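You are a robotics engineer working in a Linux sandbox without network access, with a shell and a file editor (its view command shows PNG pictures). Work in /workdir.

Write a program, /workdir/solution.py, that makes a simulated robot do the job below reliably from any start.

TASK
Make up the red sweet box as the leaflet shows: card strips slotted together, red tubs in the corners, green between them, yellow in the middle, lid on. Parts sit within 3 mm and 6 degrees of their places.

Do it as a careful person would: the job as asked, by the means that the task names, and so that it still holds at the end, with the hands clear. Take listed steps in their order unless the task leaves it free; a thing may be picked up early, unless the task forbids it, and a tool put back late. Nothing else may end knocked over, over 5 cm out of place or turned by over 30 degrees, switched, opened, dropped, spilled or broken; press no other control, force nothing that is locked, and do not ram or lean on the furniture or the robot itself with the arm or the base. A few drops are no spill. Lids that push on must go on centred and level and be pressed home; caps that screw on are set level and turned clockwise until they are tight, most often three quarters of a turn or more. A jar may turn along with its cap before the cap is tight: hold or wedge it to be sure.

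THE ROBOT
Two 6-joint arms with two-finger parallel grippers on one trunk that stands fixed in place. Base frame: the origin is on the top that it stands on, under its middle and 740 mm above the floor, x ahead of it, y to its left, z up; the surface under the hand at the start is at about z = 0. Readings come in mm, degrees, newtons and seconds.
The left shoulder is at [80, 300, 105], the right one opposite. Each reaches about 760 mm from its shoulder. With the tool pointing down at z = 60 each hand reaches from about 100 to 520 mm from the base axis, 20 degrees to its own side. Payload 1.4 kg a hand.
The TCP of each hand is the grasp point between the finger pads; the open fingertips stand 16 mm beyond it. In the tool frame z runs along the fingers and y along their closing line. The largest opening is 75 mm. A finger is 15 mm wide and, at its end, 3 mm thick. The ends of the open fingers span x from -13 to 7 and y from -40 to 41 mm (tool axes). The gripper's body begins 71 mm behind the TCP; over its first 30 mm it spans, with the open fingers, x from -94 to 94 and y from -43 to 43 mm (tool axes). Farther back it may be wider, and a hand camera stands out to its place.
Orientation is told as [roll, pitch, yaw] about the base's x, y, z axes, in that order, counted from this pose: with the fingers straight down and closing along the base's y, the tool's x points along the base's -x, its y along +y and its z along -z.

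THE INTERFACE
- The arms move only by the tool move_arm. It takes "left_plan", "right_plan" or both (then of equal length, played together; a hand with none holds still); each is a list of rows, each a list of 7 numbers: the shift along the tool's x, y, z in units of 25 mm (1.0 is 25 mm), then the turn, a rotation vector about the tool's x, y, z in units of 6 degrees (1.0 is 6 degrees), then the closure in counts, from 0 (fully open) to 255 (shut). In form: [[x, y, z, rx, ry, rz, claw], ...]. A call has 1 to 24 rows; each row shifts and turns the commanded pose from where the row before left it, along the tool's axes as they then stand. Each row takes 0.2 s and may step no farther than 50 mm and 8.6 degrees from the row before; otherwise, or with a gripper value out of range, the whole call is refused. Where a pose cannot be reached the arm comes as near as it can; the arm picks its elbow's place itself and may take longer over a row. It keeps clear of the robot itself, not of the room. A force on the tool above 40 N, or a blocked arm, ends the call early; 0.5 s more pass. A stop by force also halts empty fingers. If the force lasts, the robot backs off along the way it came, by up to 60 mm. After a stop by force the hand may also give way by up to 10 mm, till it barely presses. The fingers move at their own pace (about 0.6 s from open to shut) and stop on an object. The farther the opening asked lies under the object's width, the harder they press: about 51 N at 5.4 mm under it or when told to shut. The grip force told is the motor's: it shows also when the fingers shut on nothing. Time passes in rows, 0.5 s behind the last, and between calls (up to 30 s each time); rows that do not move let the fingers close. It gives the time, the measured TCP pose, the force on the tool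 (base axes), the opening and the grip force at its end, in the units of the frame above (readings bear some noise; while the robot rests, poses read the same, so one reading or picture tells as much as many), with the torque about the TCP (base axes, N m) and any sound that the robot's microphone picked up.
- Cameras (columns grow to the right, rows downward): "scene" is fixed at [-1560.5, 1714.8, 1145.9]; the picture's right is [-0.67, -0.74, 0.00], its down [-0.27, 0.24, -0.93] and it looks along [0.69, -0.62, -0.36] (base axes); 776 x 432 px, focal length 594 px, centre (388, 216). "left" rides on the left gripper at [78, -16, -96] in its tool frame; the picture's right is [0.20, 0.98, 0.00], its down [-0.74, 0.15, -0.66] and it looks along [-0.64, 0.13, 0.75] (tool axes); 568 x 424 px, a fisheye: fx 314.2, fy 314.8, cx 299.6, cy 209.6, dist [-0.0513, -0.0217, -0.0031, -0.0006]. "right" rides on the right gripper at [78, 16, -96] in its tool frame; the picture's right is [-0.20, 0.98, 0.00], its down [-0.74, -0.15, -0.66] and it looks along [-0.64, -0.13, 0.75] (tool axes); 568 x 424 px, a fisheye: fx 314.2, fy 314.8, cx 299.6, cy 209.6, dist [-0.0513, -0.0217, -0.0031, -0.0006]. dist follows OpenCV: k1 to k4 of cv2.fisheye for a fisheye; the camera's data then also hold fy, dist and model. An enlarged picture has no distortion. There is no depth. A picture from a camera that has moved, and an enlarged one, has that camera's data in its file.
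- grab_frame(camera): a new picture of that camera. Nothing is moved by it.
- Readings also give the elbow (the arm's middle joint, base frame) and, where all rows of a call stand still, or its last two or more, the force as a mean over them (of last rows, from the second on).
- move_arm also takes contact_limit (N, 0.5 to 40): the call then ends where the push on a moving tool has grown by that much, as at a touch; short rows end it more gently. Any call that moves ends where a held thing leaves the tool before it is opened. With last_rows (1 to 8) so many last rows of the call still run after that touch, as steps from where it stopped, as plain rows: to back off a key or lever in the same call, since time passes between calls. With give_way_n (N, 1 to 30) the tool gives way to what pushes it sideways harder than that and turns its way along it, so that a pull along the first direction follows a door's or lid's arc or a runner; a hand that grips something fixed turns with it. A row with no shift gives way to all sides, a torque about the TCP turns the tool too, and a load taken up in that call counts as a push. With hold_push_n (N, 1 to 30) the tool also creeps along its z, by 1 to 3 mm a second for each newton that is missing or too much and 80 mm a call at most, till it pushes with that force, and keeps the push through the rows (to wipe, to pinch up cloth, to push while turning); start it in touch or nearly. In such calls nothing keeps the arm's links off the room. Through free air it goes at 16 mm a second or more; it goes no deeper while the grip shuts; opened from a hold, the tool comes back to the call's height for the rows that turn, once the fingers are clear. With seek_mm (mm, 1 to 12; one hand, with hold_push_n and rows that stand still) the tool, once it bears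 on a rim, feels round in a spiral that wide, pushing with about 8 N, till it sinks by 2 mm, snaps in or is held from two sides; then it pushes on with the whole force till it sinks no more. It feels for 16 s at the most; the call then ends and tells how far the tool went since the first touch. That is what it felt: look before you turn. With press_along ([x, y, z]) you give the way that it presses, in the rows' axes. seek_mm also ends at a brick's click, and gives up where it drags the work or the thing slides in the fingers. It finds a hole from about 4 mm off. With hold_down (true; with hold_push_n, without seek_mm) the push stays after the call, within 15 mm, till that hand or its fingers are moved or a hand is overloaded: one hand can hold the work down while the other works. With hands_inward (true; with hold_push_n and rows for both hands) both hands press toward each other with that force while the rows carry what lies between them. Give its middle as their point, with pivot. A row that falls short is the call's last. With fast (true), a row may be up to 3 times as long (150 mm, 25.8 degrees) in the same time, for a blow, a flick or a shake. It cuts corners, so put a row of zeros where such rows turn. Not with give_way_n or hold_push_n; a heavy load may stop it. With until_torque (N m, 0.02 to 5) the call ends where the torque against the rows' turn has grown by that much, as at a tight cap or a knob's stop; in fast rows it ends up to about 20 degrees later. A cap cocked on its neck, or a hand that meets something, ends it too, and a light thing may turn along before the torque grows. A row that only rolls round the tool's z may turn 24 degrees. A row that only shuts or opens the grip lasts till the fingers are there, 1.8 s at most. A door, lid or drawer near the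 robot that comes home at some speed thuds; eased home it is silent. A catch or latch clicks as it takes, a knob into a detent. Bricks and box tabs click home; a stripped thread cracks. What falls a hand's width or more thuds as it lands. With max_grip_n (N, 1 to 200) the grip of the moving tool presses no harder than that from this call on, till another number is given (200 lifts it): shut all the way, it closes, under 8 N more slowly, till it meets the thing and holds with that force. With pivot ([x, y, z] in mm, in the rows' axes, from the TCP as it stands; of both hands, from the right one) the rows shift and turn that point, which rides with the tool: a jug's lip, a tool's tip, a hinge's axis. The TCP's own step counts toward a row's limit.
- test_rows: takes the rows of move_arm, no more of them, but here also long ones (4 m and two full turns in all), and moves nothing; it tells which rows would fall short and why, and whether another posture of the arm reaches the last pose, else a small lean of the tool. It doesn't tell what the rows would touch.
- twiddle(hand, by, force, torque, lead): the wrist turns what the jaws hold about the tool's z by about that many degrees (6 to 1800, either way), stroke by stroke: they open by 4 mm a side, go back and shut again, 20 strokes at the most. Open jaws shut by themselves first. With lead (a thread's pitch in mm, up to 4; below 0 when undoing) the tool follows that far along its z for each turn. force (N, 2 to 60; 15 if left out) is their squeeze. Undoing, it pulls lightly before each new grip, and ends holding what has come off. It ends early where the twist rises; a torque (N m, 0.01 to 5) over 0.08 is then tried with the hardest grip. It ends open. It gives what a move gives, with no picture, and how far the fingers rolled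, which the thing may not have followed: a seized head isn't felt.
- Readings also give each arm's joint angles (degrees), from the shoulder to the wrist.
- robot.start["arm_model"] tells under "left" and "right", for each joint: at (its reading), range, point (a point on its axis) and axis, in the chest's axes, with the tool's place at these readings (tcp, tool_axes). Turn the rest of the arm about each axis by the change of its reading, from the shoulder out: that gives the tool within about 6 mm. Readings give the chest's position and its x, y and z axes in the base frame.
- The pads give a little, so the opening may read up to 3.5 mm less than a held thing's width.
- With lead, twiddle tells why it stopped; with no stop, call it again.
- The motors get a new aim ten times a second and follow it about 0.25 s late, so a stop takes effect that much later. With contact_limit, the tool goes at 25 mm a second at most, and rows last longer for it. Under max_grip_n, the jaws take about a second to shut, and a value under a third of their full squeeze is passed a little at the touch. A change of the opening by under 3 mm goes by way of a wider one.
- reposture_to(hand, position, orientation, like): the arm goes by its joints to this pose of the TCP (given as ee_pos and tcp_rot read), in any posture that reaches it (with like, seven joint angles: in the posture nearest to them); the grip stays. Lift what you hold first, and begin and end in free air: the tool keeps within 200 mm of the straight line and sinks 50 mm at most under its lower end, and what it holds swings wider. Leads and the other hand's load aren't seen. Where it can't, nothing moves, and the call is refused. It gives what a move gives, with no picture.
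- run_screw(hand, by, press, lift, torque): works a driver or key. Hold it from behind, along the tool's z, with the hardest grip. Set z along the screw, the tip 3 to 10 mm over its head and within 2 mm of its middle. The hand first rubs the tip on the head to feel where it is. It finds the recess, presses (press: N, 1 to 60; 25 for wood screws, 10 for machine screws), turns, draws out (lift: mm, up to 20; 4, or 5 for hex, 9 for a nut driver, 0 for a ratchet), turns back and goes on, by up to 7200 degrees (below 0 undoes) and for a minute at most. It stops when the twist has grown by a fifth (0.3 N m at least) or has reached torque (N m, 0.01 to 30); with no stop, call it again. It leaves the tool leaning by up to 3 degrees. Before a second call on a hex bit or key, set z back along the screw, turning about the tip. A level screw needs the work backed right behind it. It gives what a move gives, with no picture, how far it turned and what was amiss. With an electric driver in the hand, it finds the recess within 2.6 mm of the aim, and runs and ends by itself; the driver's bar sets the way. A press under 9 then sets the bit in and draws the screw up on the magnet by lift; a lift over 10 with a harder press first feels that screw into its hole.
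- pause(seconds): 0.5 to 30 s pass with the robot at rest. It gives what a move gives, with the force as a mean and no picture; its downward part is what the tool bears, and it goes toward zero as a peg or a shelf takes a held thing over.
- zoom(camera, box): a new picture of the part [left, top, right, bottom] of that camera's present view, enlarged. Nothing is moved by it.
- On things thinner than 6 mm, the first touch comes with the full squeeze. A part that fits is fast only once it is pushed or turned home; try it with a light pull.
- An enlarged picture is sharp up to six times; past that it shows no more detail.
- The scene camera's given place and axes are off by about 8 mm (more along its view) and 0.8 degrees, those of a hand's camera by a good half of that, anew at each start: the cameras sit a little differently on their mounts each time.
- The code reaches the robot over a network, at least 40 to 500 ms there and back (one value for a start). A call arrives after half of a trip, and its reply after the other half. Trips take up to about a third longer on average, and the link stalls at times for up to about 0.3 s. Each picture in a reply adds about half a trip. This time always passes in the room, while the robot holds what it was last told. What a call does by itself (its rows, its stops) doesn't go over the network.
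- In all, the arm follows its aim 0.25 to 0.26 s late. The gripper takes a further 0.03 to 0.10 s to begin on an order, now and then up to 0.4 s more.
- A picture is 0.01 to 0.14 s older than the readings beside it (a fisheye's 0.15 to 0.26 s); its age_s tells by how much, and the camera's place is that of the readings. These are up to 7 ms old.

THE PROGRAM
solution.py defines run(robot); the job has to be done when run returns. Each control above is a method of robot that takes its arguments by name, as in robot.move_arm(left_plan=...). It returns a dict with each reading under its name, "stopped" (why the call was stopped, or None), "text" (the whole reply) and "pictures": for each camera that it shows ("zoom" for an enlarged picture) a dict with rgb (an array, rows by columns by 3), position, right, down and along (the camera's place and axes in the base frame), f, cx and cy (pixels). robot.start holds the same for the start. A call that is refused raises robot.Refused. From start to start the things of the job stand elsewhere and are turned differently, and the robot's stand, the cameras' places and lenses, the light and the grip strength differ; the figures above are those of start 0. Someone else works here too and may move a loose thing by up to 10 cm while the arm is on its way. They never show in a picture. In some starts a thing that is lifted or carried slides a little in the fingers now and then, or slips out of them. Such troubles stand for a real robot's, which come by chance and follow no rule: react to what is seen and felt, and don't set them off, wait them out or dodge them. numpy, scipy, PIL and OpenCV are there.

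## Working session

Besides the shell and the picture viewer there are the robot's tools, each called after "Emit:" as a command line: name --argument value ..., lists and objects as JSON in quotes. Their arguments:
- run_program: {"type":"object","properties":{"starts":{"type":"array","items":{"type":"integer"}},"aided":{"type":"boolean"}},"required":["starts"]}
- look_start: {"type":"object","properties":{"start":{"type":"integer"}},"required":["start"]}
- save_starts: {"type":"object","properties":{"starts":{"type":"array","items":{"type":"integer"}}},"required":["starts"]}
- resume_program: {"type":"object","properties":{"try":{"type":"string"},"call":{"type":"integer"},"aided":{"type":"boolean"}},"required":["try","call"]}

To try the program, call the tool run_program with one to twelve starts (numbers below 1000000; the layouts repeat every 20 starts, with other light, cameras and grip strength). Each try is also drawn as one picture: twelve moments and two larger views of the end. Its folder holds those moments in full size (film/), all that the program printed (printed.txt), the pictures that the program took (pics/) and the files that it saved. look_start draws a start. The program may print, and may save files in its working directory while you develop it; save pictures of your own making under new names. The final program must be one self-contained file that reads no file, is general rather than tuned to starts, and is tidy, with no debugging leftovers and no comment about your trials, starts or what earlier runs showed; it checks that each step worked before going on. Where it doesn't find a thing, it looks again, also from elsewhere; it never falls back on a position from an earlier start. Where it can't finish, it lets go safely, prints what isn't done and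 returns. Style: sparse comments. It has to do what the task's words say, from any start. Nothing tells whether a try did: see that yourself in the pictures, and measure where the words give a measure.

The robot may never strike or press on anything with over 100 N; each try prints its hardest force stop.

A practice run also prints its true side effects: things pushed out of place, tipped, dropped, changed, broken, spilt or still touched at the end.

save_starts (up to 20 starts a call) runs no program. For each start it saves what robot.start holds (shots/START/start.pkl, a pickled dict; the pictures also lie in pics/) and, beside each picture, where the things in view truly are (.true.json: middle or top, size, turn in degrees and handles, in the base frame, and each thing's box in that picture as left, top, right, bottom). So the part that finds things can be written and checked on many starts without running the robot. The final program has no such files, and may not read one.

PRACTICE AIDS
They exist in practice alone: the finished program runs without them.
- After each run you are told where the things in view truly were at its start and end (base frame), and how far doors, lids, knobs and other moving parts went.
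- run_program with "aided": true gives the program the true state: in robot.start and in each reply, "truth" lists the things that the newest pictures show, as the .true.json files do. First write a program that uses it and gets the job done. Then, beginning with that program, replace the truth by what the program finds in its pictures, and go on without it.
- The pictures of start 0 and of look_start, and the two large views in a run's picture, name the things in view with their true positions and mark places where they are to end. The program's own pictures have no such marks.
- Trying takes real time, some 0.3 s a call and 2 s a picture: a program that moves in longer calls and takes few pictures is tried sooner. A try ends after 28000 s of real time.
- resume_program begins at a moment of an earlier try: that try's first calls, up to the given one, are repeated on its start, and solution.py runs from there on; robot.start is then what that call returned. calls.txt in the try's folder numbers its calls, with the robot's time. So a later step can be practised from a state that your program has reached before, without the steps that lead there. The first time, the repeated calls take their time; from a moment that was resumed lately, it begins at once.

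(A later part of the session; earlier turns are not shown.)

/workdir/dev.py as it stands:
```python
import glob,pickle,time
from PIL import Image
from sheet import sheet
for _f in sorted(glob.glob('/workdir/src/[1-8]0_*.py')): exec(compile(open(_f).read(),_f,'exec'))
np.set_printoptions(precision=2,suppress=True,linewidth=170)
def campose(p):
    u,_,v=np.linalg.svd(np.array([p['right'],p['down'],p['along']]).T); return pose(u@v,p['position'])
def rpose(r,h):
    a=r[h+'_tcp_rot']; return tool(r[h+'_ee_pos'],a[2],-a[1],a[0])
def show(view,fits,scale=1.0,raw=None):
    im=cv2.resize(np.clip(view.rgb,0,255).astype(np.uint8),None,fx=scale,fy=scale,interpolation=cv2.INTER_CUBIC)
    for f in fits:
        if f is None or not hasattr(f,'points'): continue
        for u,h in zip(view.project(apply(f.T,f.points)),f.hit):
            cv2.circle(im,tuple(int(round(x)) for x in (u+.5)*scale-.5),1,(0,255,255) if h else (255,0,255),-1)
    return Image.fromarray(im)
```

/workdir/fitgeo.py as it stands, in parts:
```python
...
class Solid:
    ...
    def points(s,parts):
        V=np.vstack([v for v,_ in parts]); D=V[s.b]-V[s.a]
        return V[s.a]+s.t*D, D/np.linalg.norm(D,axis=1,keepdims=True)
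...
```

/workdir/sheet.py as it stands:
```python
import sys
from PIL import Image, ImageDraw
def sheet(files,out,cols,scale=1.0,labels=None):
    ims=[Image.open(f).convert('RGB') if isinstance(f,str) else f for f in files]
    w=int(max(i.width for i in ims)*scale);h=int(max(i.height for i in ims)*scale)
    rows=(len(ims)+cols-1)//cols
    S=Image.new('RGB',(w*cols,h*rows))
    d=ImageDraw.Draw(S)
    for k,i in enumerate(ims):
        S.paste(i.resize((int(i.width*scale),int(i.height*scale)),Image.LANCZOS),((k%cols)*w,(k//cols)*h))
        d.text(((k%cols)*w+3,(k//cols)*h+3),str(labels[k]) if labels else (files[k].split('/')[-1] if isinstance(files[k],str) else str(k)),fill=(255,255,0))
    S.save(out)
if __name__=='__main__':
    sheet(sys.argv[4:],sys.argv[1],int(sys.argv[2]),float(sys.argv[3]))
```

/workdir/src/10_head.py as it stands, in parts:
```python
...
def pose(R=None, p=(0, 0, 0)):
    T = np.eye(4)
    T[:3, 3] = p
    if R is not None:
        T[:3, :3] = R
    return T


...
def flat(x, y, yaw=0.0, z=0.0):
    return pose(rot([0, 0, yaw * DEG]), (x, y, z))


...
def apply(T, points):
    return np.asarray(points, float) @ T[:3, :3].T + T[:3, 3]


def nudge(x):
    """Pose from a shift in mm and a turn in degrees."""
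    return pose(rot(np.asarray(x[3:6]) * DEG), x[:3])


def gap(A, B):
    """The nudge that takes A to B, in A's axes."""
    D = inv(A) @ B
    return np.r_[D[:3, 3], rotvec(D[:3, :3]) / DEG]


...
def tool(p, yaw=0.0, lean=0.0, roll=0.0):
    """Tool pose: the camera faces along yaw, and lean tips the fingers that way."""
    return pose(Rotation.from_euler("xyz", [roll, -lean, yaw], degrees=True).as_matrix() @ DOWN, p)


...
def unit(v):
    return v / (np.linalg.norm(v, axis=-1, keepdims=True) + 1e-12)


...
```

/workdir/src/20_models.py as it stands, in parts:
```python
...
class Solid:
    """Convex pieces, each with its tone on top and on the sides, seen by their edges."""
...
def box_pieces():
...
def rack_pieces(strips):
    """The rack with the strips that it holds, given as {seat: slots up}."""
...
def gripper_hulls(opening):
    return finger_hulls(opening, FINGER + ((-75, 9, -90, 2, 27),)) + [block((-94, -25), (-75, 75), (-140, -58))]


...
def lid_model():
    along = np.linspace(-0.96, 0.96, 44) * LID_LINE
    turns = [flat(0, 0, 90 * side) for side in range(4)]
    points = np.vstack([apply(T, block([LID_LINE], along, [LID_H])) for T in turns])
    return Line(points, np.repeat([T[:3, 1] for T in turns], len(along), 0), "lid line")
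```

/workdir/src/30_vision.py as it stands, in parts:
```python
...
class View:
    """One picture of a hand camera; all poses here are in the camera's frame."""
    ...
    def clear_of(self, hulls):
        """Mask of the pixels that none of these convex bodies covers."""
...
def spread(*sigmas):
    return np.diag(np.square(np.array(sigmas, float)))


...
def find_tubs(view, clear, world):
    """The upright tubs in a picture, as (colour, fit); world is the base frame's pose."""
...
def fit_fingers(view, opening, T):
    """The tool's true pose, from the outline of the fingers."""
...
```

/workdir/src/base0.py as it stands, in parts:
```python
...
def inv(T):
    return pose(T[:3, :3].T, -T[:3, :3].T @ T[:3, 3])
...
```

```bash
cd /workdir && cat > t13.py <<'EOF'
exec(open('dev.py').read())
import json
C=pickle.load(open('tmp/cal.pkl','rb'))
col={'pistachio tub':'green','red date tub':'red','kumquat tub':'yellow'}
ims=[]
for s in C:
    st=pickle.load(open(f'shots/{s}/start.pkl','rb'))
    tr=[]
    for e in C[s]:
        for t in e['truth'] or []:
            if t['name'] in col and not any(np.linalg.norm(np.array(t['centre'])-u[1])<5 for u in tr): tr.append((col[t['name']],np.array(t['centre'])))
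    for i,e in enumerate(C[s]):
        if e['tag']!='tubs': continue
        t0=time.time(); h=e['cam']; v=View(e['pic']); W=inv(e['Tc'])
        tl=inv(campose(e['pic']))@rpose(e['read'],h)
        clear=v.clear_of([apply(tl,x) for x in gripper_hulls(e['read'][h+'_opening']+3)])
        tubs=find_tubs(v,clear,W)
        print(s,i,len(tubs),f'{time.time()-t0:.2f}')
        for c,f in tubs:
            p=(e['Tc']@f.T)[:3,3]; u=min(tr,key=lambda u:np.linalg.norm(u[1][:2]-p[:2]))
            print('    ',c,u[0]==c,p-u[1]-[0,0,27],f'{f.share:.2f} {f.count}  dist {np.linalg.norm(f.T[:3,3]):.0f}')
        ims.append(show(v,[f for c,f in tubs]))
sheet(ims[:3]+ims[6:9],'tmp/a.png',3,0.8)
EOF
python3 t13.py
```

```text
4 62 7 0.54
     red True [ 0.57 -3.54 -3.51] 1.00 64  dist 189
     red True [ 0.44 -3.85 -3.79] 1.00 26  dist 177
     green True [ 0.45 -3.43 -2.63] 1.00 64  dist 219
     green True [ 0.42 -3.27 -1.81] 1.00 64  dist 170
     green True [ 1.23 -3.23 -1.81] 1.00 34  dist 245
     green True [ 0.4  -3.69  1.29] 1.00 28  dist 176
     yellow True [ 0.39 -3.26 -0.37] 1.00 64  dist 190
4 63 8 0.48
     red True [ 2.23 -2.83 -4.91] 1.00 64  dist 209
     red True [ 1.44 -3.26 -3.55] 1.00 64  dist 142
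     red True [ 1.85 -2.97 -4.74] 1.00 64  dist 144
     green True [ 1.2  -3.09 -2.77] 1.00 64  dist 207
     green True [ 1.47 -3.11 -3.57] 1.00 64  dist 171
     green True [ 2.65 -2.36 -4.31] 0.86 49  dist 230
     green True [ 3.67 -1.   -3.97] 0.61 39  dist 289
     yellow True [ 1.13 -3.66 -2.32] 1.00 27  dist 227
4 64 9 0.47
     red True [ 0.49 -2.64 -5.09] 1.00 64  dist 189
     red True [-0.14 -2.55 -1.86] 1.00 50  dist 138
     red True [ 0.39 -2.94 -4.25] 1.00 36  dist 161
     red True [-1.   -1.45 -4.87] 0.92 22  dist 242
     green True [-0.36 -2.59 -0.53] 1.00 64  dist 163
     green True [ 1.13 -1.94 -3.97] 0.83 48  dist 256
     green True [ 0.18 -2.36 -3.54] 1.00 45  dist 170
     green True [ 0.11 -2.3  -4.59] 0.98 41  dist 230
     yellow True [ 0.65 -1.77 -3.2 ] 1.00 30  dist 192
4 65 7 0.42
     red True [ 2.12 -3.84 -5.1 ] 1.00 64  dist 206
     red True [ 2.48 -3.75 -5.92] 1.00 48  dist 231
     red True [ 1.63 -3.42 -3.73] 1.00 64  dist 150
     green True [ 2.28 -2.91 -5.51] 0.91 58  dist 242
     green True [ 2.15 -3.3  -4.89] 1.00 38  dist 183
     green True [ 1.02 -3.22 -2.09] 1.00 38  dist 128
     yellow True [ 1.08 -2.88 -3.02] 1.00 54  dist 165
4 66 8 0.47
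     red True [ 1.64 -4.52 -5.91] 1.00 64  dist 259
     red True [ 1.3  -2.85 -4.19] 0.98 63  dist 188
     red True [ 1.18 -2.28 -5.76] 0.90 38  dist 272
     green True [ 1.41 -2.81 -5.55] 1.00 64  dist 209
     green True [ 0.94 -2.45 -5.51] 1.00 64  dist 222
     green True [-0.13 -0.68 -5.14] 0.90 35  dist 254
     green True [ 0.79 -2.68 -3.34] 1.00 36  dist 137
     yellow True [ 0.82 -2.39 -4.4 ] 1.00 64  dist 164
4 68 7 0.46
     red True [-0.16 -0.96 -2.35] 1.00 64  dist 187
     red True [ 0.26 -2.64 -5.02] 0.77 49  dist 253
     red True [-0.08 -1.57 -1.48] 1.00 64  dist 146
     green True [ 0.56 -2.31 -0.88] 1.00 64  dist 229
     green True [-0.06 -1.83 -2.06] 1.00 64  dist 168
     green True [ 1.48 -2.59 -4.16] 1.00 41  dist 225
     yellow True [ 0.1  -1.74 -0.11] 1.00 64  dist 168
19 62 8 0.46
     red True [ 2.21  1.29 -2.23] 1.00 64  dist 220
     red True [ 1.98  1.67 -1.29] 1.00 64  dist 160
     red True [ 4.28 -0.27 -3.83] 0.84 27  dist 269
     red True [ 1.87  0.8  -3.27] 1.00 28  dist 203
     green True [2.25 1.96 0.53] 1.00 64  dist 234
     green True [ 1.92  1.79 -0.61] 1.00 64  dist 183
     green True [ 1.8   1.81 -0.12] 1.00 47  dist 235
     yellow True [1.97 1.82 0.36] 1.00 64  dist 181
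19 63 7 0.48
     red True [ 4.98  3.21 -2.87] 1.00 64  dist 183
     red True [ 3.96  0.51 -0.2 ] 0.89 31  dist 155
     green True [ 3.9   3.18 -1.98] 1.00 64  dist 199
     green True [ 3.67  1.98 -1.32] 1.00 64  dist 157
     green True [ 3.28  3.84 -1.62] 0.88 56  dist 246
     green True [ 2.48  1.24 -0.44] 1.00 50  dist 212
     yellow True [ 2.61  2.03 -0.59] 1.00 64  dist 212
19 64 8 0.46
     red True [-0.17  1.95 -2.47] 0.97 60  dist 240
     red True [-0.53  2.28 -1.81] 1.00 64  dist 201
     red True [-0.64  2.24 -1.96] 1.00 64  dist 195
     red True [-0.41  2.55 -0.35] 1.00 48  dist 167
     green True [0.01 2.5  0.88] 1.00 64  dist 228
     green True [-0.39  2.45 -0.12] 1.00 64  dist 175
     green True [ 0.82  2.4  -1.71] 1.00 36  dist 220
     yellow True [-0.22  2.49  1.36] 1.00 58  dist 186
19 65 8 0.47
     red True [ 2.57  1.66 -3.09] 1.00 64  dist 226
     red True [ 4.59  1.78 -5.31] 0.72 46  dist 302
     red True [ 1.82  2.2  -1.44] 1.00 64  dist 175
     green True [ 1.96  2.77 -2.12] 1.00 64  dist 207
     green True [ 2.69  3.1  -3.15] 0.96 52  dist 264
     green True [ 2.77  3.91 -2.52] 1.00 39  dist 253
     green True [0.98 2.33 0.35] 1.00 42  dist 156
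     yellow True [ 1.06  2.98 -0.59] 1.00 64  dist 191
19 66 8 0.45
     red True [-0.39  2.29 -3.07] 1.00 64  dist 214
     red True [ 0.05  2.04 -4.01] 0.84 54  dist 260
     red True [-0.16  2.71 -1.06] 1.00 64  dist 174
     red True [ 0.86  0.78 -5.52] 0.94 30  dist 225
     green True [0.1  2.58 0.12] 1.00 64  dist 225
     green True [-0.05  2.57 -1.39] 1.00 64  dist 185
     green True [ 1.77  1.63 -4.09] 1.00 27  dist 231
     yellow True [-0.    2.68  0.75] 1.00 64  dist 181
19 68 7 0.44
     red True [ 2.57  1.57 -0.4 ] 1.00 64  dist 183
     red True [ 3.2   1.97 -1.83] 1.00 59  dist 195
     red True [ 2.97  1.63 -1.34] 1.00 42  dist 153
     green True [ 2.89  2.12 -0.96] 1.00 64  dist 220
     green True [2.25 2.22 0.01] 1.00 64  dist 241
     green True [ 4.34  3.05 -2.21] 0.81 52  dist 279
     green True [ 4.98  4.72 -2.07] 0.66 42  dist 322
```

View /workdir/tmp/a.png

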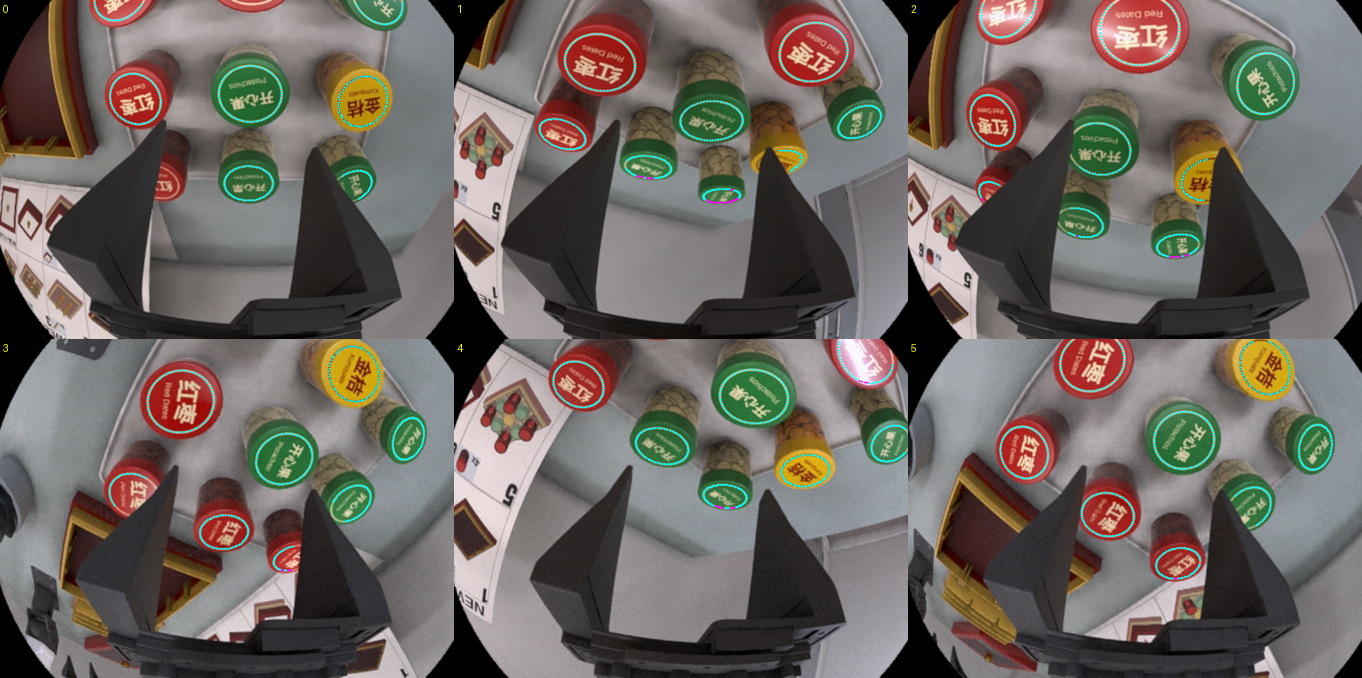

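```bash
cd /workdir && cat > t14.py <<'EOF'
exec(open('dev.py').read())
for s in (0,7,11):
    st=pickle.load(open(f'shots/{s}/start.pkl','rb'))
    for h in ('left','right'):
        m=st['arm_model'][h]
        if s==0 or h=='left':
            print(s,h,st['chest position'],st['chest axes'])
            for k in m: print('  ',k,m[k])
for s in range(20):
    st=pickle.load(open(f'shots/{s}/start.pkl','rb'))
    print(s,st['left_ee_pos'],st['left_tcp_rot'],st['right_ee_pos'],st['right_tcp_rot'],st['chest position'])
EOF
python3 t14.py; head -c 1500 runs/005_start4/calls.txt
```

```text
0 left [-0.1, -0.1, 104.8] [[1.0, 0.0, 0.0], [0.0, 1.0, 0.0], [0.0, 0.0, 1.0]]
   at [0.52, 25.06, 0.0, 76.14, 79.3, 89.46, 0.63]
   range [[-148.0, 173.0], [-88.0, 118.0], [0.0, 0.0], [2.0, 175.0], [-88.0, 88.0], [2.0, 178.0], [-118.0, 118.0]]
   point [[60.0, 300.0, -40.9], [80.0, 299.8, 0.0], [80.0, 299.8, 0.0], [191.8, 298.8, 239.2], [443.8, 296.5, 250.5], [482.6, 296.1, 176.1], [442.8, 296.2, 141.2]]
   axis [[0.0, 0.0, -1.0], [0.0092, 1.0, 0.0], [0.0, 0.0, 0.0], [0.0092, 1.0, 0.0], [0.0092, 1.0, 0.0], [0.9999, -0.0092, -0.0087], [0.0088, 0.0093, 0.9999]]
   slides [False, False, False, False, False, False, False]
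   tcp [397.7, 294.9, 10.6]
   tool_axes [[-1.0, -0.0019, 0.0088], [-0.002, 1.0, -0.0093], [-0.0088, -0.0093, -0.9999]]
0 right [-0.1, -0.1, 104.8] [[1.0, 0.0, 0.0], [0.0, 1.0, 0.0], [0.0, 0.0, 1.0]]
   at [0.45, 26.03, 0.0, 73.66, 81.49, 89.34, 0.73]
   range [[-148.0, 173.0], [-88.0, 118.0], [0.0, 0.0], [2.0, 175.0], [-88.0, 88.0], [2.0, 178.0], [-118.0, 118.0]]
   point [[60.0, -300.0, -40.9], [80.0, -299.8, 0.0], [80.0, -299.8, 0.0], [195.8, -298.9, 237.3], [447.4, -296.9, 255.2], [485.4, -296.6, 180.4], [445.2, -296.6, 145.9]]
   axis [[0.0, 0.0, 1.0], [-0.0079, 1.0, 0.0], [0.0, 0.0, 0.0], [-0.0079, 1.0, 0.0], [-0.0079, 1.0, 0.0], [-0.9998, -0.0079, 0.0204], [-0.0204, 0.0113, -0.9997]]
   slides [False, False, False, False, False, False, False]
   tcp [398.5, -294.9, 15.9]
   tool_axes [[-0.9998, 0.0049, 0.0205], [0.0051, 0.9999, 0.0112], [-0.0204, 0.0113, -0.9997]]
7 left [-0.0, 0.1, 104.9] [[1.0, 0.0, 0.0], [0.0, 1.0, 0.0], [0.0, 0.0, 1.0]]
   at [0.51, 25.25, 0.0, 74.07, 81.41, 89.4, 0.79]
   range [[-148.0, 173.0], [-88.0, 118.0], [0.0, 0.0], [2.0, 175.0], [-88.0, 88.0], [2.0, 178.0], [-118.0, 118.0]]
   point [[60.0, 300.0, -40.9], [80.0, 299.8, 0.0], [80.0, 299.8, 0.0], [192.6, 298.8, 238.8], [444.1, 296.5, 258.4], [482.6, 296.2, 183.9], [442.7, 296.2, 149.1]]
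   axis [[0.0, 0.0, -1.0], [0.009, 1.0, 0.0], [0.0, 0.0, 0.0], [0.009, 1.0, 0.0], [0.009, 1.0, 0.0], [0.9999, -0.009, -0.0127], [0.0128, 0.0104, 0.9999]]
   slides [False, False, False, False, False, False, False]
   tcp [397.0, 294.6, 18.6]
   tool_axes [[-0.9999, -0.0048, 0.0128], [-0.0049, 0.9999, -0.0103], [-0.0128, -0.0104, -0.9999]]
11 left [-0.1, -0.0, 105.0] [[1.0, 0.0, 0.0], [0.0, 1.0, 0.0], [0.0, 0.0, 1.0]]
   at [0.56, 25.13, 0.0, 75.59, 79.58, 89.27, 0.7]
   range [[-148.0, 173.0], [-88.0, 118.0], [0.0, 0.0], [2.0, 175.0], [-88.0, 88.0], [2.0, 178.0], [-118.0, 118.0]]
   point [[60.0, 300.0, -40.9], [80.0, 299.8, 0.0], [80.0, 299.8, 0.0], [192.1, 298.7, 239.0], [444.0, 296.2, 252.4], [483.1, 295.8, 178.2], [443.4, 295.8, 143.1]]
   axis [[0.0, 0.0, -1.0], [0.0098, 1.0, 0.0], [0.0, 0.0, 0.0], [0.0098, 1.0, 0.0], [0.0098, 1.0, 0.0], [0.9999, -0.0098, -0.0053], [0.0054, 0.0127, 0.9999]]
   slides [False, False, False, False, False, False, False]
   tcp [398.7, 294.0, 12.3]
   tool_axes [[-1.0, -0.0023, 0.0054], [-0.0024, 0.9999, -0.0127], [-0.0054, -0.0127, -0.9999]]
0 [397.7, 294.9, 115.6] [-0.5, 0.5, 0.1] [398.5, -294.9, 120.8] [0.6, 1.2, -0.3] [-0.1, -0.1, 104.8]
1 [397.2, 294.8, 115.9] [-0.6, 0.6, 0.1] [398.0, -294.6, 121.5] [0.7, 1.3, -0.1] [0.0, -0.1, 104.9]
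2 [397.4, 294.6, 115.5] [-0.6, 0.6, 0.0] [398.4, -294.5, 120.3] [0.6, 1.2, 0.0] [0.1, 0.2, 105.2]
3 [398.5, 295.5, 112.0] [-0.5, 0.3, 0.3] [400.0, -295.0, 119.5] [0.6, 0.9, -0.2] [-0.2, 0.1, 105.0]
4 [396.7, 294.7, 117.3] [-0.6, 0.8, 0.2] [396.0, -294.6, 122.8] [0.6, 1.7, -0.4] [-0.0, 0.2, 105.0]
5 [398.0, 294.8, 116.1] [-0.7, 0.4, 0.2] [397.7, -295.0, 121.7] [0.5, 1.4, -0.1] [-0.0, -0.1, 105.0]
6 [397.7, 294.6, 116.1] [-0.7, 0.6, 0.0] [397.8, -294.6, 121.5] [0.6, 1.4, -0.1] [-0.1, -0.0, 105.0]
7 [397.0, 294.5, 123.7] [-0.6, 0.7, 0.3] [394.5, -294.7, 128.4] [0.6, 1.8, -0.1] [-0.0, 0.1, 104.9]
8 [399.3, 295.3, 114.4] [-0.5, 0.2, 0.2] [398.5, -294.4, 120.4] [0.7, 1.2, 0.0] [0.1, 0.0, 105.2]
9 [399.0, 293.8, 104.7] [-0.7, 0.2, -0.1] [394.5, -295.4, 125.1] [0.5, 2.0, -0.1] [-0.1, 0.0, 104.8]
10 [398.0, 294.7, 105.1] [-0.6, 0.4, 0.1] [396.9, -294.7, 122.1] [0.7, 1.6, 0.1] [0.1, -0.0, 104.9]
11 [398.7, 293.9, 117.1] [-0.7, 0.3, 0.1] [398.9, -294.7, 120.5] [0.6, 1.1, -0.1] [-0.1, -0.0, 105.0]
12 [397.3, 294.6, 109.8] [-0.6, 0.5, 0.2] [398.9, -294.4, 119.8] [0.7, 1.1, -0.3] [-0.0, -0.0, 105.0]
13 [397.6, 294.5, 115.4] [-0.7, 0.6, 0.3] [397.8, -295.0, 120.7] [0.7, 1.5, 0.0] [-0.3, -0.1, 104.9]
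14 [391.2, 294.2, 117.0] [-0.7, 2.1, 0.1] [398.8, -294.0, 120.5] [0.7, 1.1, -0.1] [0.1, 0.1, 105.0]
15 [397.9, 294.4, 116.2] [-0.7, 0.5, 0.1] [398.7, -295.5, 121.8] [0.6, 1.1, -0.4] [0.1, 0.1, 104.8]
16 [398.0, 295.0, 115.8] [-0.5, 0.5, 0.2] [398.3, -294.7, 120.7] [0.6, 1.2, -0.2] [-0.0, 0.1, 105.2]
17 [399.9, 294.8, 122.0] [-0.7, 0.1, 0.2] [395.5, -294.4, 128.3] [0.7, 1.6, 0.0] [0.1, -0.0, 104.9]
18 [395.9, 294.3, 115.2] [-0.7, 0.9, 0.1] [398.4, -295.2, 120.7] [0.5, 1.2, -0.2] [-0.0, -0.0, 105.0]
19 [397.7, 295.0, 115.3] [-0.5, 0.6, 0.3] [398.2, -295.3, 121.1] [0.6, 1.3, 0.5] [-0.2, -0.0, 105.2]
1 2.8 s move_arm
2 6.0 s move_arm
3 7.6 s move_arm
4 7.7 s grab_frame
5 7.8 s zoom
6 9.6 s move_arm
7 9.7 s grab_frame
8 9.8 s zoom
9 11.7 s move_arm
10 11.8 s grab_frame
11 11.9 s zoom
12 13.7 s move_arm
13 13.8 s grab_frame
14 14.0 s zoom
15 15.8 s move_arm
16 15.9 s grab_frame
17 16.0 s zoom
18 18.1 s move_arm
19 18.2 s grab_frame
20 18.3 s zoom
21 19.9 s move_arm
22 20.0 s grab_frame
23 20.2 s zoom
24 22.0 s move_arm
25 22.1 s grab_frame
26 22.2 s zoom
27 24.1 s move_arm
28 24.1 s grab_frame
29 24.3 s zoom
30 26.1 s move_arm
31 26.2 s grab_frame
32 26.3 s zoom
33 28.2 s move_arm
34 28.2 s grab_frame
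35 28.4 s zoom
36 30.4 s move_arm
37 30.5 s grab_frame
38 30.6 s zoom
39 34.1 s move_arm
40 34.1 s grab_frame
41 37.2 s move_arm
42 37.3 s grab_frame
43 39.5 s move_arm
44 39.6 s grab_frame
45 42.2 s move_arm
46 42.5 s grab_frame
47 45.4 s move_arm
48 45.5 s grab_frame
49 45.6 s zoom
50 48.0 s move_arm
51 48.1 s grab_frame
52 51.0 s move_arm
53 53.4 s move_arm
54 53.4 s grab_frame
55 56.9 s move_arm
56 57.0 s grab_frame
57 58.6 s move_arm
58 58.7 s grab_frame
59 60.5 s move_arm
60 60.6 s grab_frame
61 62.4 s move_arm
62 62.5 s grab_frame
63 62.6 s zoom
64 66.1 s move_arm
65 66.2 s grab_frame
66 71.2 s move_arm
67 71.3 s grab_frame
68 73.3 s move_arm
69 73.4 s grab_frame
70 76.1 s move_arm
71 76.2 s grab_frame
72 80.0 s move_arm
73 80.1 s grab_frame
74 81.7 s move_arm
75 81.8 s grab_frame
76 82.0 s zoom
77 84.4 s move_arm
78 84.5 s grab_frame
79 88.5 s move_arm
80 88.6 s grab_f
```

```bash
cd /workdir && cat > src/40_kinematics.py <<'EOF'
# ---------------------------------------------------------------- kinematics

def angle_about(axis, u, v):
    return np.arctan2(axis @ np.cross(u, v), u @ v - (axis @ u) * (axis @ v)) / DEG


class Chain:
    """An arm's joints (degrees): a swivel, three parallel hinges and a crossed wrist pair."""

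    def __init__(self, start, hand):
        model = start["arm_model"][hand]
        real = np.linalg.norm(model["axis"], axis=1) > 0.5
        chest = pose(np.array(start["chest axes"]).T, start["chest position"])
        self.at, self.range = np.array(model["at"])[real], np.array(model["range"])[real]
        self.points = apply(chest, np.array(model["point"])[real])
        self.axes = unit(np.array(model["axis"])[real] @ chest[:3, :3].T)
        u, _, v = np.linalg.svd(np.array(model["tool_axes"]).T)
        self.home = chest @ pose(u @ v, model["tcp"])
        self.wrist = self.points[5] + self.axes[5] * ((self.points[4] - self.points[5]) @ self.axes[5])

    def turn(self, joint, angle):
        R = rot(self.axes[joint] * angle * DEG)
        return pose(R, self.points[joint] - R @ self.points[joint])

    def forward(self, q):
        T = self.home
        for joint in range(5, -1, -1):
            T = self.turn(joint, q[joint] - self.at[joint]) @ T
        return T

    def inverse(self, T):
        """Joint angles for a pose; the elbow comes out negative where it is too far away."""
        a, p = self.axes, self.points
        moved = T @ inv(self.home)
        swivel = angle_about(a[0], self.wrist - p[0], apply(moved, self.wrist) - p[0])
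        moved = self.turn(0, -swivel) @ moved
        last = moved[:3, :3] @ a[5]
        tilt = np.sign(a[1] @ np.cross(a[4], a[5])) * (np.arcsin(a[1] @ last) - np.arcsin(a[1] @ a[5])) / DEG
        pitch = angle_about(a[1], self.turn(4, tilt)[:3, :3] @ a[5], last)
        R = rot(a[1] * pitch * DEG)
        reach = apply(moved, self.wrist) + R @ (p[3] - self.wrist) - p[1]
        upper, fore = p[2] - p[1], p[3] - p[2]
        cosine = (reach @ reach - upper @ upper - fore @ fore) / 2 / np.sqrt((upper @ upper) * (fore @ fore))
        bend = np.arccos(max(cosine, -1)) / DEG if cosine < 1 else 100 * (1 - cosine)
        elbow = bend - angle_about(a[1], upper, fore)
        shoulder = angle_about(a[1], apply(self.turn(2, elbow), p[3]) - p[1], reach)
        roll = angle_about(a[5], a[4], (R @ self.turn(4, tilt)[:3, :3]).T @ moved[:3, :3] @ a[4])
        return self.at + [swivel, shoulder, elbow, pitch - shoulder - elbow, tilt, roll]

    def room(self, q):
        """Degrees left to the nearest joint limit; a stretched elbow counts as one."""
        left = np.minimum(q - self.range[:, 0], self.range[:, 1] - q)
        return min(left.min(), (q[2] - 12) / 3)
EOF
cat > t15.py <<'EOF'
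exec(open('dev.py').read())
from scipy.optimize import least_squares
C=pickle.load(open('tmp/cal.pkl','rb'))
TR={4:dict(box=(347,2,-4),lid=(378,-410,-18),rack=(370,-195,0)),19:dict(box=(218,-55,-3),lid=(316,-495,-22),rack=(237,-264,-6))}
M=dict(box=Solid(box_pieces()),lid=lid_model(),rack=Solid(rack_pieces({45:True,15:True,-15:False,-45:False})))
O={}
for s in C:
    st=pickle.load(open(f'shots/{s}/start.pkl','rb')); ch={h:Chain(st,h) for h in('left','right')}
    X={}
    for h in ch:
        p=st['pictures'][h]; X[h]=fit_fingers(View(p),st[h+'_opening'],inv(campose(p))@rpose(st,h)).T
    O[s]=[]; E=[]
    for i,e in enumerate(C[s]):
        k=e['tag']; h=e['cam']
        if k not in M: continue
        T=rpose(e['read'],h); t0=time.time(); q=ch[h].inverse(T); dt=time.time()-t0
        E.append(np.r_[q-np.delete(e['read'][h+'_joint angles'],2),gap(T,ch[h].forward(q))])
        v=View(e['pic']); clear=v.clear_of([apply(X[h],x) for x in gripper_hulls(e['read'][h+'_opening'])])
        f=Fit(v,M[k],inv(e['Tc'])@flat(*TR[s][k]),spread(12,12,15,3,3,5),clear,10)
        O[s].append(dict(k=k,h=h,q=q,T=f.T,info=f.info,X=X[h],share=f.share,read=e['read']))
    print(np.abs(E).max(0),dt, min(o['share'] for o in O[s]))
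    for k in M: print(k,np.mean([np.sqrt(np.diag(np.linalg.inv(o['info']))) for o in O[s] if o['k']==k],0))
pickle.dump(O,open('tmp/obs.pkl','wb'))
EOF
python3 t15.py
```

```text
[0.11 0.16 0.23 0.15 0.1  0.11 0.01 0.01 0.01 0.   0.   0.  ] 0.0003192424774169922 0.8587699316628702
box [0.08 0.07 0.09 0.09 0.08 0.05]
lid [0.13 0.1  0.16 0.17 0.09 0.08]
rack [0.17 0.14 0.16 0.15 0.14 0.06]
[0.14 0.16 0.18 0.17 0.09 0.13 0.02 0.02 0.01 0.   0.   0.  ] 0.0031747817993164062 0.8095238095238095
box [0.07 0.07 0.09 0.08 0.08 0.05]
lid [0.13 0.1  0.16 0.17 0.1  0.08]
rack [0.17 0.13 0.16 0.14 0.14 0.06]
```

```bash
cd /workdir && cat > t16.py <<'EOF'
exec(open('dev.py').read())
from scipy.optimize import least_squares
O=pickle.load(open('tmp/obs.pkl','rb'))
TR={4:dict(box=(347,2,-4),lid=(378,-410,-18),rack=(370,-195,0)),19:dict(box=(218,-55,-3),lid=(316,-495,-22),rack=(237,-264,-6))}
def grav(ch,q):
    T=np.eye(4);A=[];P=[]
    for j in range(6):
        A.append(T[:3,:3]@ch.axes[j]);P.append(apply(T,ch.points[j]));T=T@ch.turn(j,q[j]-ch.at[j])
    T=T@ch.home
    pts=[((P[1]+P[2])/2,1.0,1),((P[2]+P[3])/2,1.0,2),(P[3],.4,2),(P[4],.35,3),(P[5],.35,4),(apply(T,[-20,0,-95]),.7,5)]
    return np.array([sum(np.cross(p-P[j],[0,0,-9.81*m])@A[j] for p,m,k in pts if k>=j) for j in range(6)])/1000
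for s in O:
    st=pickle.load(open(f'shots/{s}/start.pkl','rb'))
    for h in ('right','left'):
        ch=Chain(st,h); obs=[o for o in O[s] if o['h']==h]; G=[grav(ch,o['q']) for o in obs]
        for mode in ('', 'g','b','gb','s','gs','gbs'):
            def f(x):
                res=[]
                for o,g in zip(obs,G):
                    q=o['q']+x[:6]
                    if 'g' in mode: q=q+x[21:27]*(g-np.mean(G,0))
                    if 's' in mode: q=q+x[30:36]*(o['q']-ch.at)/57.3
                    T=ch.forward(q)@nudge(x[6:12])
                    if 'b' in mode: B=pose(p=ch.points[0]); T=B@nudge([0,0,x[27],x[28],x[29],0])@inv(B)@T
                    i=['box','rack','lid'].index(o['k']); L=flat(*(TR[s][o['k']]+x[12+3*i:15+3*i]))
                    res.append(gap(T,L@inv(o['T'])@o['X'])/[.7,.7,.7,.17,.17,.17])
                return np.concatenate(res+[x[:6]/2.5,x[6:9]/2,x[9:12]/.5,x[12:21]/.5,x[21:27]/.5,x[27:30]/[3,1,1],x[30:36]/2])
            r=least_squares(f,np.zeros(36)); e=r.fun[:6*len(obs)].reshape(-1,6)*[.7,.7,.7,.17,.17,.17]
            print(s,h,f'{mode:4s} cost {r.cost:.0f}','rms',np.sqrt((e**2).mean(0)),'off',r.x[:6],'tip',r.x[6:12])
            if mode: print('          ',*[f'{m} {r.x[a:b]}' for m,a,b in (('g',21,27),('b',27,30),('s',30,36)) if m in mode])
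EOF
python3 t16.py
```

```text
4 right      cost 353 rms [0.67 0.8  1.86 0.34 0.29 0.19] off [ 0.37 -0.92  1.68 -2.59 -1.01 -4.62] tip [-0.46  0.17 -4.1  -0.56  0.18 -0.19]
4 right g    cost 233 rms [0.62 0.7  0.85 0.33 0.27 0.19] off [ 0.3  -1.51  1.75 -2.26 -1.11 -4.87] tip [-0.28  0.19 -1.16 -0.5   0.41 -0.2 ]
           g [0.   0.21 0.04 0.61 0.93 0.09]
4 right b    cost 164 rms [0.68 0.72 0.87 0.11 0.22 0.19] off [-0.04 -0.58  0.94 -1.63 -1.82 -4.71] tip [-0.76 -0.06 -4.05 -0.45  0.23 -0.19]
           b [-5.06 -0.34 -1.01]
4 right gb   cost 139 rms [0.62 0.68 0.49 0.13 0.21 0.18] off [ 0.03 -0.71  1.07 -1.67 -1.68 -4.81] tip [-0.32  0.   -1.93 -0.42  0.35 -0.19]
           g [ 0.    0.1  -0.21  0.71  0.98  0.18] b [-3.21 -0.14 -0.94]
4 right s    cost 192 rms [0.69 0.6  0.83 0.33 0.24 0.23] off [-0.02 -1.41  1.22 -1.91 -1.12 -4.77] tip [-0.3   0.29  1.5  -0.48  0.24 -0.2 ]
           s [ 0.79  1.52 -0.28 -1.78 -0.84 -0.05]
4 right gs   cost 188 rms [0.7  0.62 0.77 0.33 0.24 0.22] off [-0.04 -1.52  1.07 -1.73 -1.12 -4.81] tip [-0.25  0.36  1.71 -0.48  0.27 -0.21]
           g [-0.    0.29 -0.08  0.33  0.16  0.14] s [ 0.79 -0.3   0.15 -1.13 -0.75 -0.04]
4 right gbs  cost 98 rms [0.66 0.58 0.36 0.13 0.16 0.21] off [-0.28 -0.72 -0.08 -0.73 -1.67 -4.73] tip [-0.28  0.11  0.61 -0.42  0.24 -0.19]
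           g [-0.    0.07 -0.22  0.21  0.31  0.21] b [-5.73 -0.15 -0.9 ] s [ 0.73  0.54  0.09 -1.42 -0.63 -0.06]
4 left      cost 47 rms [0.43 0.76 0.74 0.18 0.11 0.2 ] off [ 0.99 -0.87  1.49 -2.29  0.53 -0.46] tip [-0.81 -0.21 -1.07  0.04  0.07  0.03]
4 left g    cost 42 rms [0.37 0.75 0.58 0.18 0.1  0.2 ] off [ 1.   -0.97  1.49 -2.23  0.53 -0.41] tip [-0.69 -0.12 -0.41  0.03  0.11  0.02]
           g [ 0.    0.11 -0.18  0.42  0.39  0.08]
4 left b    cost 36 rms [0.43 0.7  0.43 0.17 0.11 0.18] off [ 0.52 -1.19  1.07 -1.85 -0.43 -0.35] tip [-0.75  0.12 -1.65  0.02  0.09  0.01]
           b [-2.54  0.89 -0.49]
4 left gb   cost 33 rms [0.41 0.7  0.3  0.17 0.09 0.18] off [ 0.55 -1.21  1.11 -1.85 -0.38 -0.32] tip [-0.63  0.17 -0.77  0.01  0.11  0.  ]
           g [-0.    0.08 -0.05  0.36  0.28  0.08] b [-1.92  0.82 -0.48]
4 left s    cost 39 rms [0.37 0.77 0.56 0.18 0.09 0.19] off [ 1.39 -1.    1.44 -2.18  0.54 -0.38] tip [-1.25 -0.08 -0.39  0.04 -0.03  0.02]
           s [-0.5   0.59 -0.27 -0.59 -0.86  0.01]
4 left gs   cost 39 rms [0.36 0.77 0.56 0.18 0.09 0.19] off [ 1.39 -0.99  1.44 -2.18  0.54 -0.38] tip [-1.17 -0.09 -0.41  0.04 -0.02  0.02]
           g [ 0.    0.01 -0.13  0.12  0.12  0.07] s [-0.49  0.49 -0.25 -0.59 -0.79  0.01]
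4 left gbs  cost 32 rms [0.41 0.7  0.29 0.17 0.08 0.18] off [ 0.88 -0.63  0.85 -1.66 -0.33 -0.32] tip [-1.01  0.15 -0.42  0.02 -0.02  0.01]
           g [-0.    0.03 -0.04  0.15  0.12  0.07] b [-2.08  0.44 -0.79] s [-0.39  0.35 -0.02 -0.48 -0.79  0.  ]
19 right      cost 211 rms [0.58 0.75 0.58 0.39 0.33 0.18] off [ 0.34 -0.06  1.01 -0.92  1.35  3.62] tip [-1.31 -0.01 -3.42 -0.12  0.02  0.15]
19 right g    cost 179 rms [0.54 0.65 0.6  0.39 0.26 0.17] off [ 0.32 -0.23  0.59 -0.38  1.36  3.56] tip [-1.17  0.13 -0.97 -0.13  0.08  0.14]
           g [ 0.    0.08  0.09  0.7   0.21 -0.05]
19 right b    cost 85 rms [0.57 0.73 0.21 0.11 0.21 0.17] off [ 0.09  0.35  0.29 -0.16  0.95  3.42] tip [-1.41  0.06 -3.22 -0.05  0.14  0.13]
           b [-3.68 -0.   -0.8 ]
19 right gb   cost 65 rms [0.56 0.66 0.23 0.12 0.1  0.16] off [ 0.08  0.28  0.44 -0.34  0.95  3.39] tip [-1.04  0.07 -0.6  -0.05  0.25  0.13]
           g [ 0.    0.04  0.08  0.68  0.71 -0.01] b [-0.5  -0.01 -0.79]
19 right s    cost 182 rms [0.56 0.69 0.6  0.39 0.27 0.16] off [ 0.35 -0.17  0.94 -0.73  1.33  3.59] tip [-1.39 -0.06 -1.25 -0.1   0.03  0.15]
           s [-0.15  0.18 -0.43 -1.49 -0.43 -0.07]
19 right gs   cost 175 rms [0.51 0.64 0.59 0.39 0.25 0.16] off [ 0.34 -0.15  0.64 -0.33  1.35  3.57] tip [-1.4   0.13 -0.83 -0.14  0.01  0.14]
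           g [-0.    0.04  0.1   0.66 -0.23 -0.05] s [-0.15  0.19 -0.13 -0.09 -0.55 -0.06]
19 right gbs  cost 53 rms [0.51 0.64 0.21 0.11 0.08 0.15] off [ 0.11  0.58  0.37 -0.12  0.93  3.39] tip [-1.49  0.1  -0.03 -0.05  0.1   0.13]
           g [-0.   -0.06  0.14  0.57 -0.14 -0.01] b [-0.73  0.   -0.82] s [-0.26  0.64 -0.16 -0.21 -1.1  -0.05]
19 left      cost 40 rms [0.46 0.78 0.59 0.11 0.16 0.17] off [ 0.86  0.45  0.05 -0.49  1.73 -2.81] tip [-1.91 -0.62 -1.31 -0.    0.17  0.14]
19 left g    cost 38 rms [0.48 0.75 0.6  0.12 0.13 0.17] off [ 0.86  0.45 -0.13 -0.32  1.7  -2.79] tip [-1.77 -0.53 -0.54 -0.05  0.17  0.14]
           g [0.   0.   0.08 0.28 0.49 0.02]
19 left b    cost 30 rms [0.46 0.75 0.32 0.12 0.14 0.14] off [ 0.37 -0.43  0.16 -0.48  0.82 -2.74] tip [-1.91 -0.45 -1.14  0.03  0.16  0.13]
           b [ 0.4   1.11 -0.55]
19 left gb   cost 28 rms [0.48 0.72 0.29 0.13 0.1  0.14] off [ 0.35 -0.31  0.05 -0.4   0.74 -2.7 ] tip [-1.79 -0.31 -0.26 -0.02  0.17  0.12]
           g [-0.    0.01  0.18  0.25  0.31 -0.  ] b [ 0.81  1.02 -0.64]
19 left s    cost 28 rms [0.49 0.52 0.56 0.11 0.11 0.12] off [ 2.26  0.6  -0.23 -0.23  1.7  -2.94] tip [-2.41 -0.56 -0.92  0.   -0.06  0.14]
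           s [-1.22 -0.04 -0.03 -0.51 -0.95  0.14]
19 left gs   cost 28 rms [0.49 0.52 0.56 0.12 0.1  0.12] off [ 2.26  0.61 -0.27 -0.17  1.71 -2.93] tip [-2.37 -0.56 -0.85  0.01 -0.06  0.14]
           g [ 0.    0.02 -0.01  0.24  0.07 -0.04] s [-1.22 -0.11  0.09 -0.19 -0.92  0.14]
19 left gbs  cost 20 rms [0.43 0.51 0.27 0.11 0.1  0.11] off [ 1.75  0.51 -0.39 -0.07  0.78 -2.82] tip [-2.28 -0.34 -0.63  0.01 -0.    0.13]
           g [-0.    0.04  0.09  0.18  0.13 -0.05] b [-0.39  0.46 -0.85] s [-1.21 -0.11  0.18 -0.23 -0.77  0.07]
```

```bash
cd /workdir && cp solution.py tmp/collect_old.py && cat > tmp/exp1.py <<'EOF'
import pickle
def rpose(r,h):
    a=r[h+'_tcp_rot']; return tool(r[h+'_ee_pos'],a[2],-a[1],a[0])
def run(robot):
    log=[]; H=('left','right'); ch={h:Chain(robot.start,h) for h in H}
    cmd={h:rpose(robot.start,h) for h in H}
    def send(goal,tag,n=None,still=1):
        q0={h:ch[h].inverse(cmd[h]) for h in H}
        n=n or int(max(max(np.linalg.norm(gap(cmd[h],ch[h].forward(goal[h]))[:3])/25,np.abs(goal[h]-q0[h]).max()/5) for h in H))+1
        plans={}
        for h in H:
            rows=[]
            for k in range(1,n+1):
                T=ch[h].forward(q0[h]+(goal[h]-q0[h])*k/n); g=gap(cmd[h],T); cmd[h]=cmd[h]@nudge(g)
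                rows.append([*map(float,g[:3]/25),*map(float,g[3:]/6),0])
            plans[h+'_plan']=rows+[[0]*7]*still
        r=robot.move_arm(**plans)
        log.append(dict(tag=tag,t=r['t'],short=[k for k in r if 'reach' in k],stop=r['stopped'],**{h:(goal[h].copy(),ch[h].inverse(rpose(r,h)),r[h+'_wrist_force']) for h in H}))
    for p,yaw,lean in (((330,0,115),0,10),((240,150,115),40,5),((460,80,115),10,25)):
        q={h:ch[h].inverse(tool((p[0],s*(300+p[1]),p[2]),s*yaw,lean)) for h,s in zip(H,(1,-1))}
        send(q,'go'); send(q,'wait'); send(q,'wait')
        for d in [.3]*6+[-.3]*12+[.3]*6+[1.5,-1.5,-1.5,1.5,.1,.1,.1]:
            q={h:q[h]+d*np.array([1,-1,-1,1,1,1]) for h in H}; send(q,'step',1)
    pickle.dump(log,open('log.pkl','wb'))
EOF
cat src/10_head.py src/40_kinematics.py tmp/exp1.py > solution.py
```

```text
(no output)
```

Emit:
run_program --starts '[4,6]'

```text
start 4: the program ran to its end; ended at 106 s after 102 calls; force stops 0; side effects: none; picture: runs/006_start4/film.png
truly, at the start (base frame, mm): red sweet box middle [347.0, 2.0, 20.0], turned -94.0 degrees; slotted card strip middle [370.0, -150.0, 25.0], turned 0.0 degrees; slotted card strip middle [370.0, -180.0, 25.0], turned 0.0 degrees; slotted card strip middle [370.0, -210.0, 25.0], turned 0.0 degrees; slotted card strip middle [370.0, -240.0, 25.0], turned 0.0 degrees; pistachio tub middle [291.0, 364.0, 35.0], turned -115.0 degrees; red date tub middle [291.0, 280.0, 35.0], turned -68.0 degrees; red date tub middle [291.0, 196.0, 35.0], turned -71.0 degrees; kumquat tub middle [375.0, 364.0, 35.0], turned -74.0 degrees; pistachio tub middle [375.0, 280.0, 35.0], turned -77.0 degrees; red date tub middle [375.0, 196.0, 35.0], turned -80.0 degrees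; pistachio tub middle [463.0, 379.0, 35.0], turned 30.0 degrees; pistachio tub middle [459.0, 280.0, 35.0], turned -86.0 degrees; red date tub middle [459.0, 196.0, 35.0], turned -89.0 degrees; sweet box lid middle [378.0, -410.0, 36.0], turned -108.0 degrees; white tub tray middle [375.0, 280.0, 7.0], turned -90.0 degrees
truly, at the end (base frame, mm): red sweet box middle [347.0, 2.0, 20.0], turned -94.0 degrees; slotted card strip middle [370.0, -150.0, 25.0], turned 0.0 degrees; slotted card strip middle [370.0, -180.0, 25.0], turned 0.0 degrees; slotted card strip middle [370.0, -210.0, 25.0], turned 0.0 degrees; slotted card strip middle [370.0, -240.0, 25.0], turned 0.0 degrees; pistachio tub middle [291.0, 364.0, 35.0], turned -115.0 degrees; red date tub middle [291.0, 280.0, 35.0], turned -68.0 degrees; red date tub middle [291.0, 196.0, 35.0], turned -71.0 degrees; kumquat tub middle [375.0, 364.0, 35.0], turned -74.0 degrees; pistachio tub middle [375.0, 280.0, 35.0], turned -77.0 degrees; red date tub middle [375.0, 196.0, 35.0], turned -80.0 degrees; pistachio tub middle [463.0, 379.0, 35.0], turned 30.0 degrees; pistachio tub middle [459.0, 280.0, 35.0], turned -86.0 degrees; red date tub middle [459.0, 196.0, 35.0], turned -89.0 degrees; sweet box lid middle [378.0, -410.0, 36.0], turned -108.0 degrees; white tub tray middle [375.0, 280.0, 7.0], turned -90.0 degrees

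start 6: the program ran to its end; ended at 130 s after 102 calls; force stops 0; side effects: none; picture: runs/006_start6/film.png
truly, at the start (base frame, mm): red sweet box middle [297.0, -51.0, 20.0], turned -87.0 degrees; slotted card strip middle [282.0, -216.0, 25.0], turned 5.0 degrees; slotted card strip middle [285.0, -246.0, 25.0], turned 5.0 degrees; slotted card strip middle [287.0, -276.0, 25.0], turned 5.0 degrees; slotted card strip middle [290.0, -306.0, 25.0], turned 5.0 degrees; pistachio tub middle [230.0, 318.0, 35.0], turned -117.0 degrees; red date tub middle [227.0, 234.0, 35.0], turned -70.0 degrees; red date tub middle [224.0, 150.0, 35.0], turned -73.0 degrees; kumquat tub middle [314.0, 315.0, 35.0], turned -76.0 degrees; pistachio tub middle [311.0, 231.0, 35.0], turned -79.0 degrees; red date tub middle [308.0, 147.0, 35.0], turned -82.0 degrees; pistachio tub middle [398.0, 312.0, 35.0], turned -85.0 degrees; pistachio tub middle [395.0, 228.0, 35.0], turned -88.0 degrees; red date tub middle [384.0, 156.0, 35.0], turned -7.0 degrees; sweet box lid middle [425.0, -523.0, 36.0], turned -96.0 degrees; white tub tray middle [311.0, 231.0, 7.0], turned -92.0 degrees
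truly, at the end (base frame, mm): red sweet box middle [297.0, -51.0, 20.0], turned -87.0 degrees; slotted card strip middle [282.0, -216.0, 25.0], turned 5.0 degrees; slotted card strip middle [285.0, -246.0, 25.0], turned 5.0 degrees; slotted card strip middle [290.0, -306.0, 25.0], turned 5.0 degrees; pistachio tub middle [230.0, 318.0, 35.0], turned -117.0 degrees; red date tub middle [227.0, 234.0, 35.0], turned -70.0 degrees; red date tub middle [224.0, 150.0, 35.0], turned -73.0 degrees; kumquat tub middle [314.0, 315.0, 35.0], turned -76.0 degrees; pistachio tub middle [311.0, 231.0, 35.0], turned -79.0 degrees; red date tub middle [308.0, 147.0, 35.0], turned -82.0 degrees; pistachio tub middle [398.0, 312.0, 35.0], turned -85.0 degrees; pistachio tub middle [395.0, 228.0, 35.0], turned -88.0 degrees; red date tub middle [384.0, 156.0, 35.0], turned -7.0 degrees; sweet box lid middle [425.0, -523.0, 36.0], turned -96.0 degrees; white tub tray middle [311.0, 231.0, 7.0], turned -92.0 degrees; strip rack middle [286.0, -261.0, 10.0], turned -85.0 degrees
```

```bash
cd /workdir && cat > t17.py <<'EOF'
exec(open('dev.py').read())
import matplotlib; matplotlib.use('Agg'); import matplotlib.pyplot as plt
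fig,ax=plt.subplots(6,1,figsize=(13,10))
for s,ls in ((4,'-'),(6,'--')):
    L=pickle.load(open(f'runs/006_start{s}/log.pkl','rb'))
    print([ (i,l['short'],l['stop']) for i,l in enumerate(L) if l['short'] or l['stop']])
    for h,c in (('left','b'),('right','r')):
        lag=np.array([l[h][0]-l[h][1] for l in L])
        for j in range(6): ax[j].plot(lag[:,j],c+ls,lw=1,marker='.',ms=3); ax[j].grid(True); ax[j].set_ylabel(f'J{j+1}')
plt.tight_layout(); plt.savefig('tmp/a.png',dpi=90)
EOF
python3 t17.py
```

```text
Traceback (most recent call last):
  File "/workdir/t17.py", line 2, in <module>
    import matplotlib; matplotlib.use('Agg'); import matplotlib.pyplot as plt
    ^^^^^^^^^^^^^^^^^
ModuleNotFoundError: No module named 'matplotlib'
```

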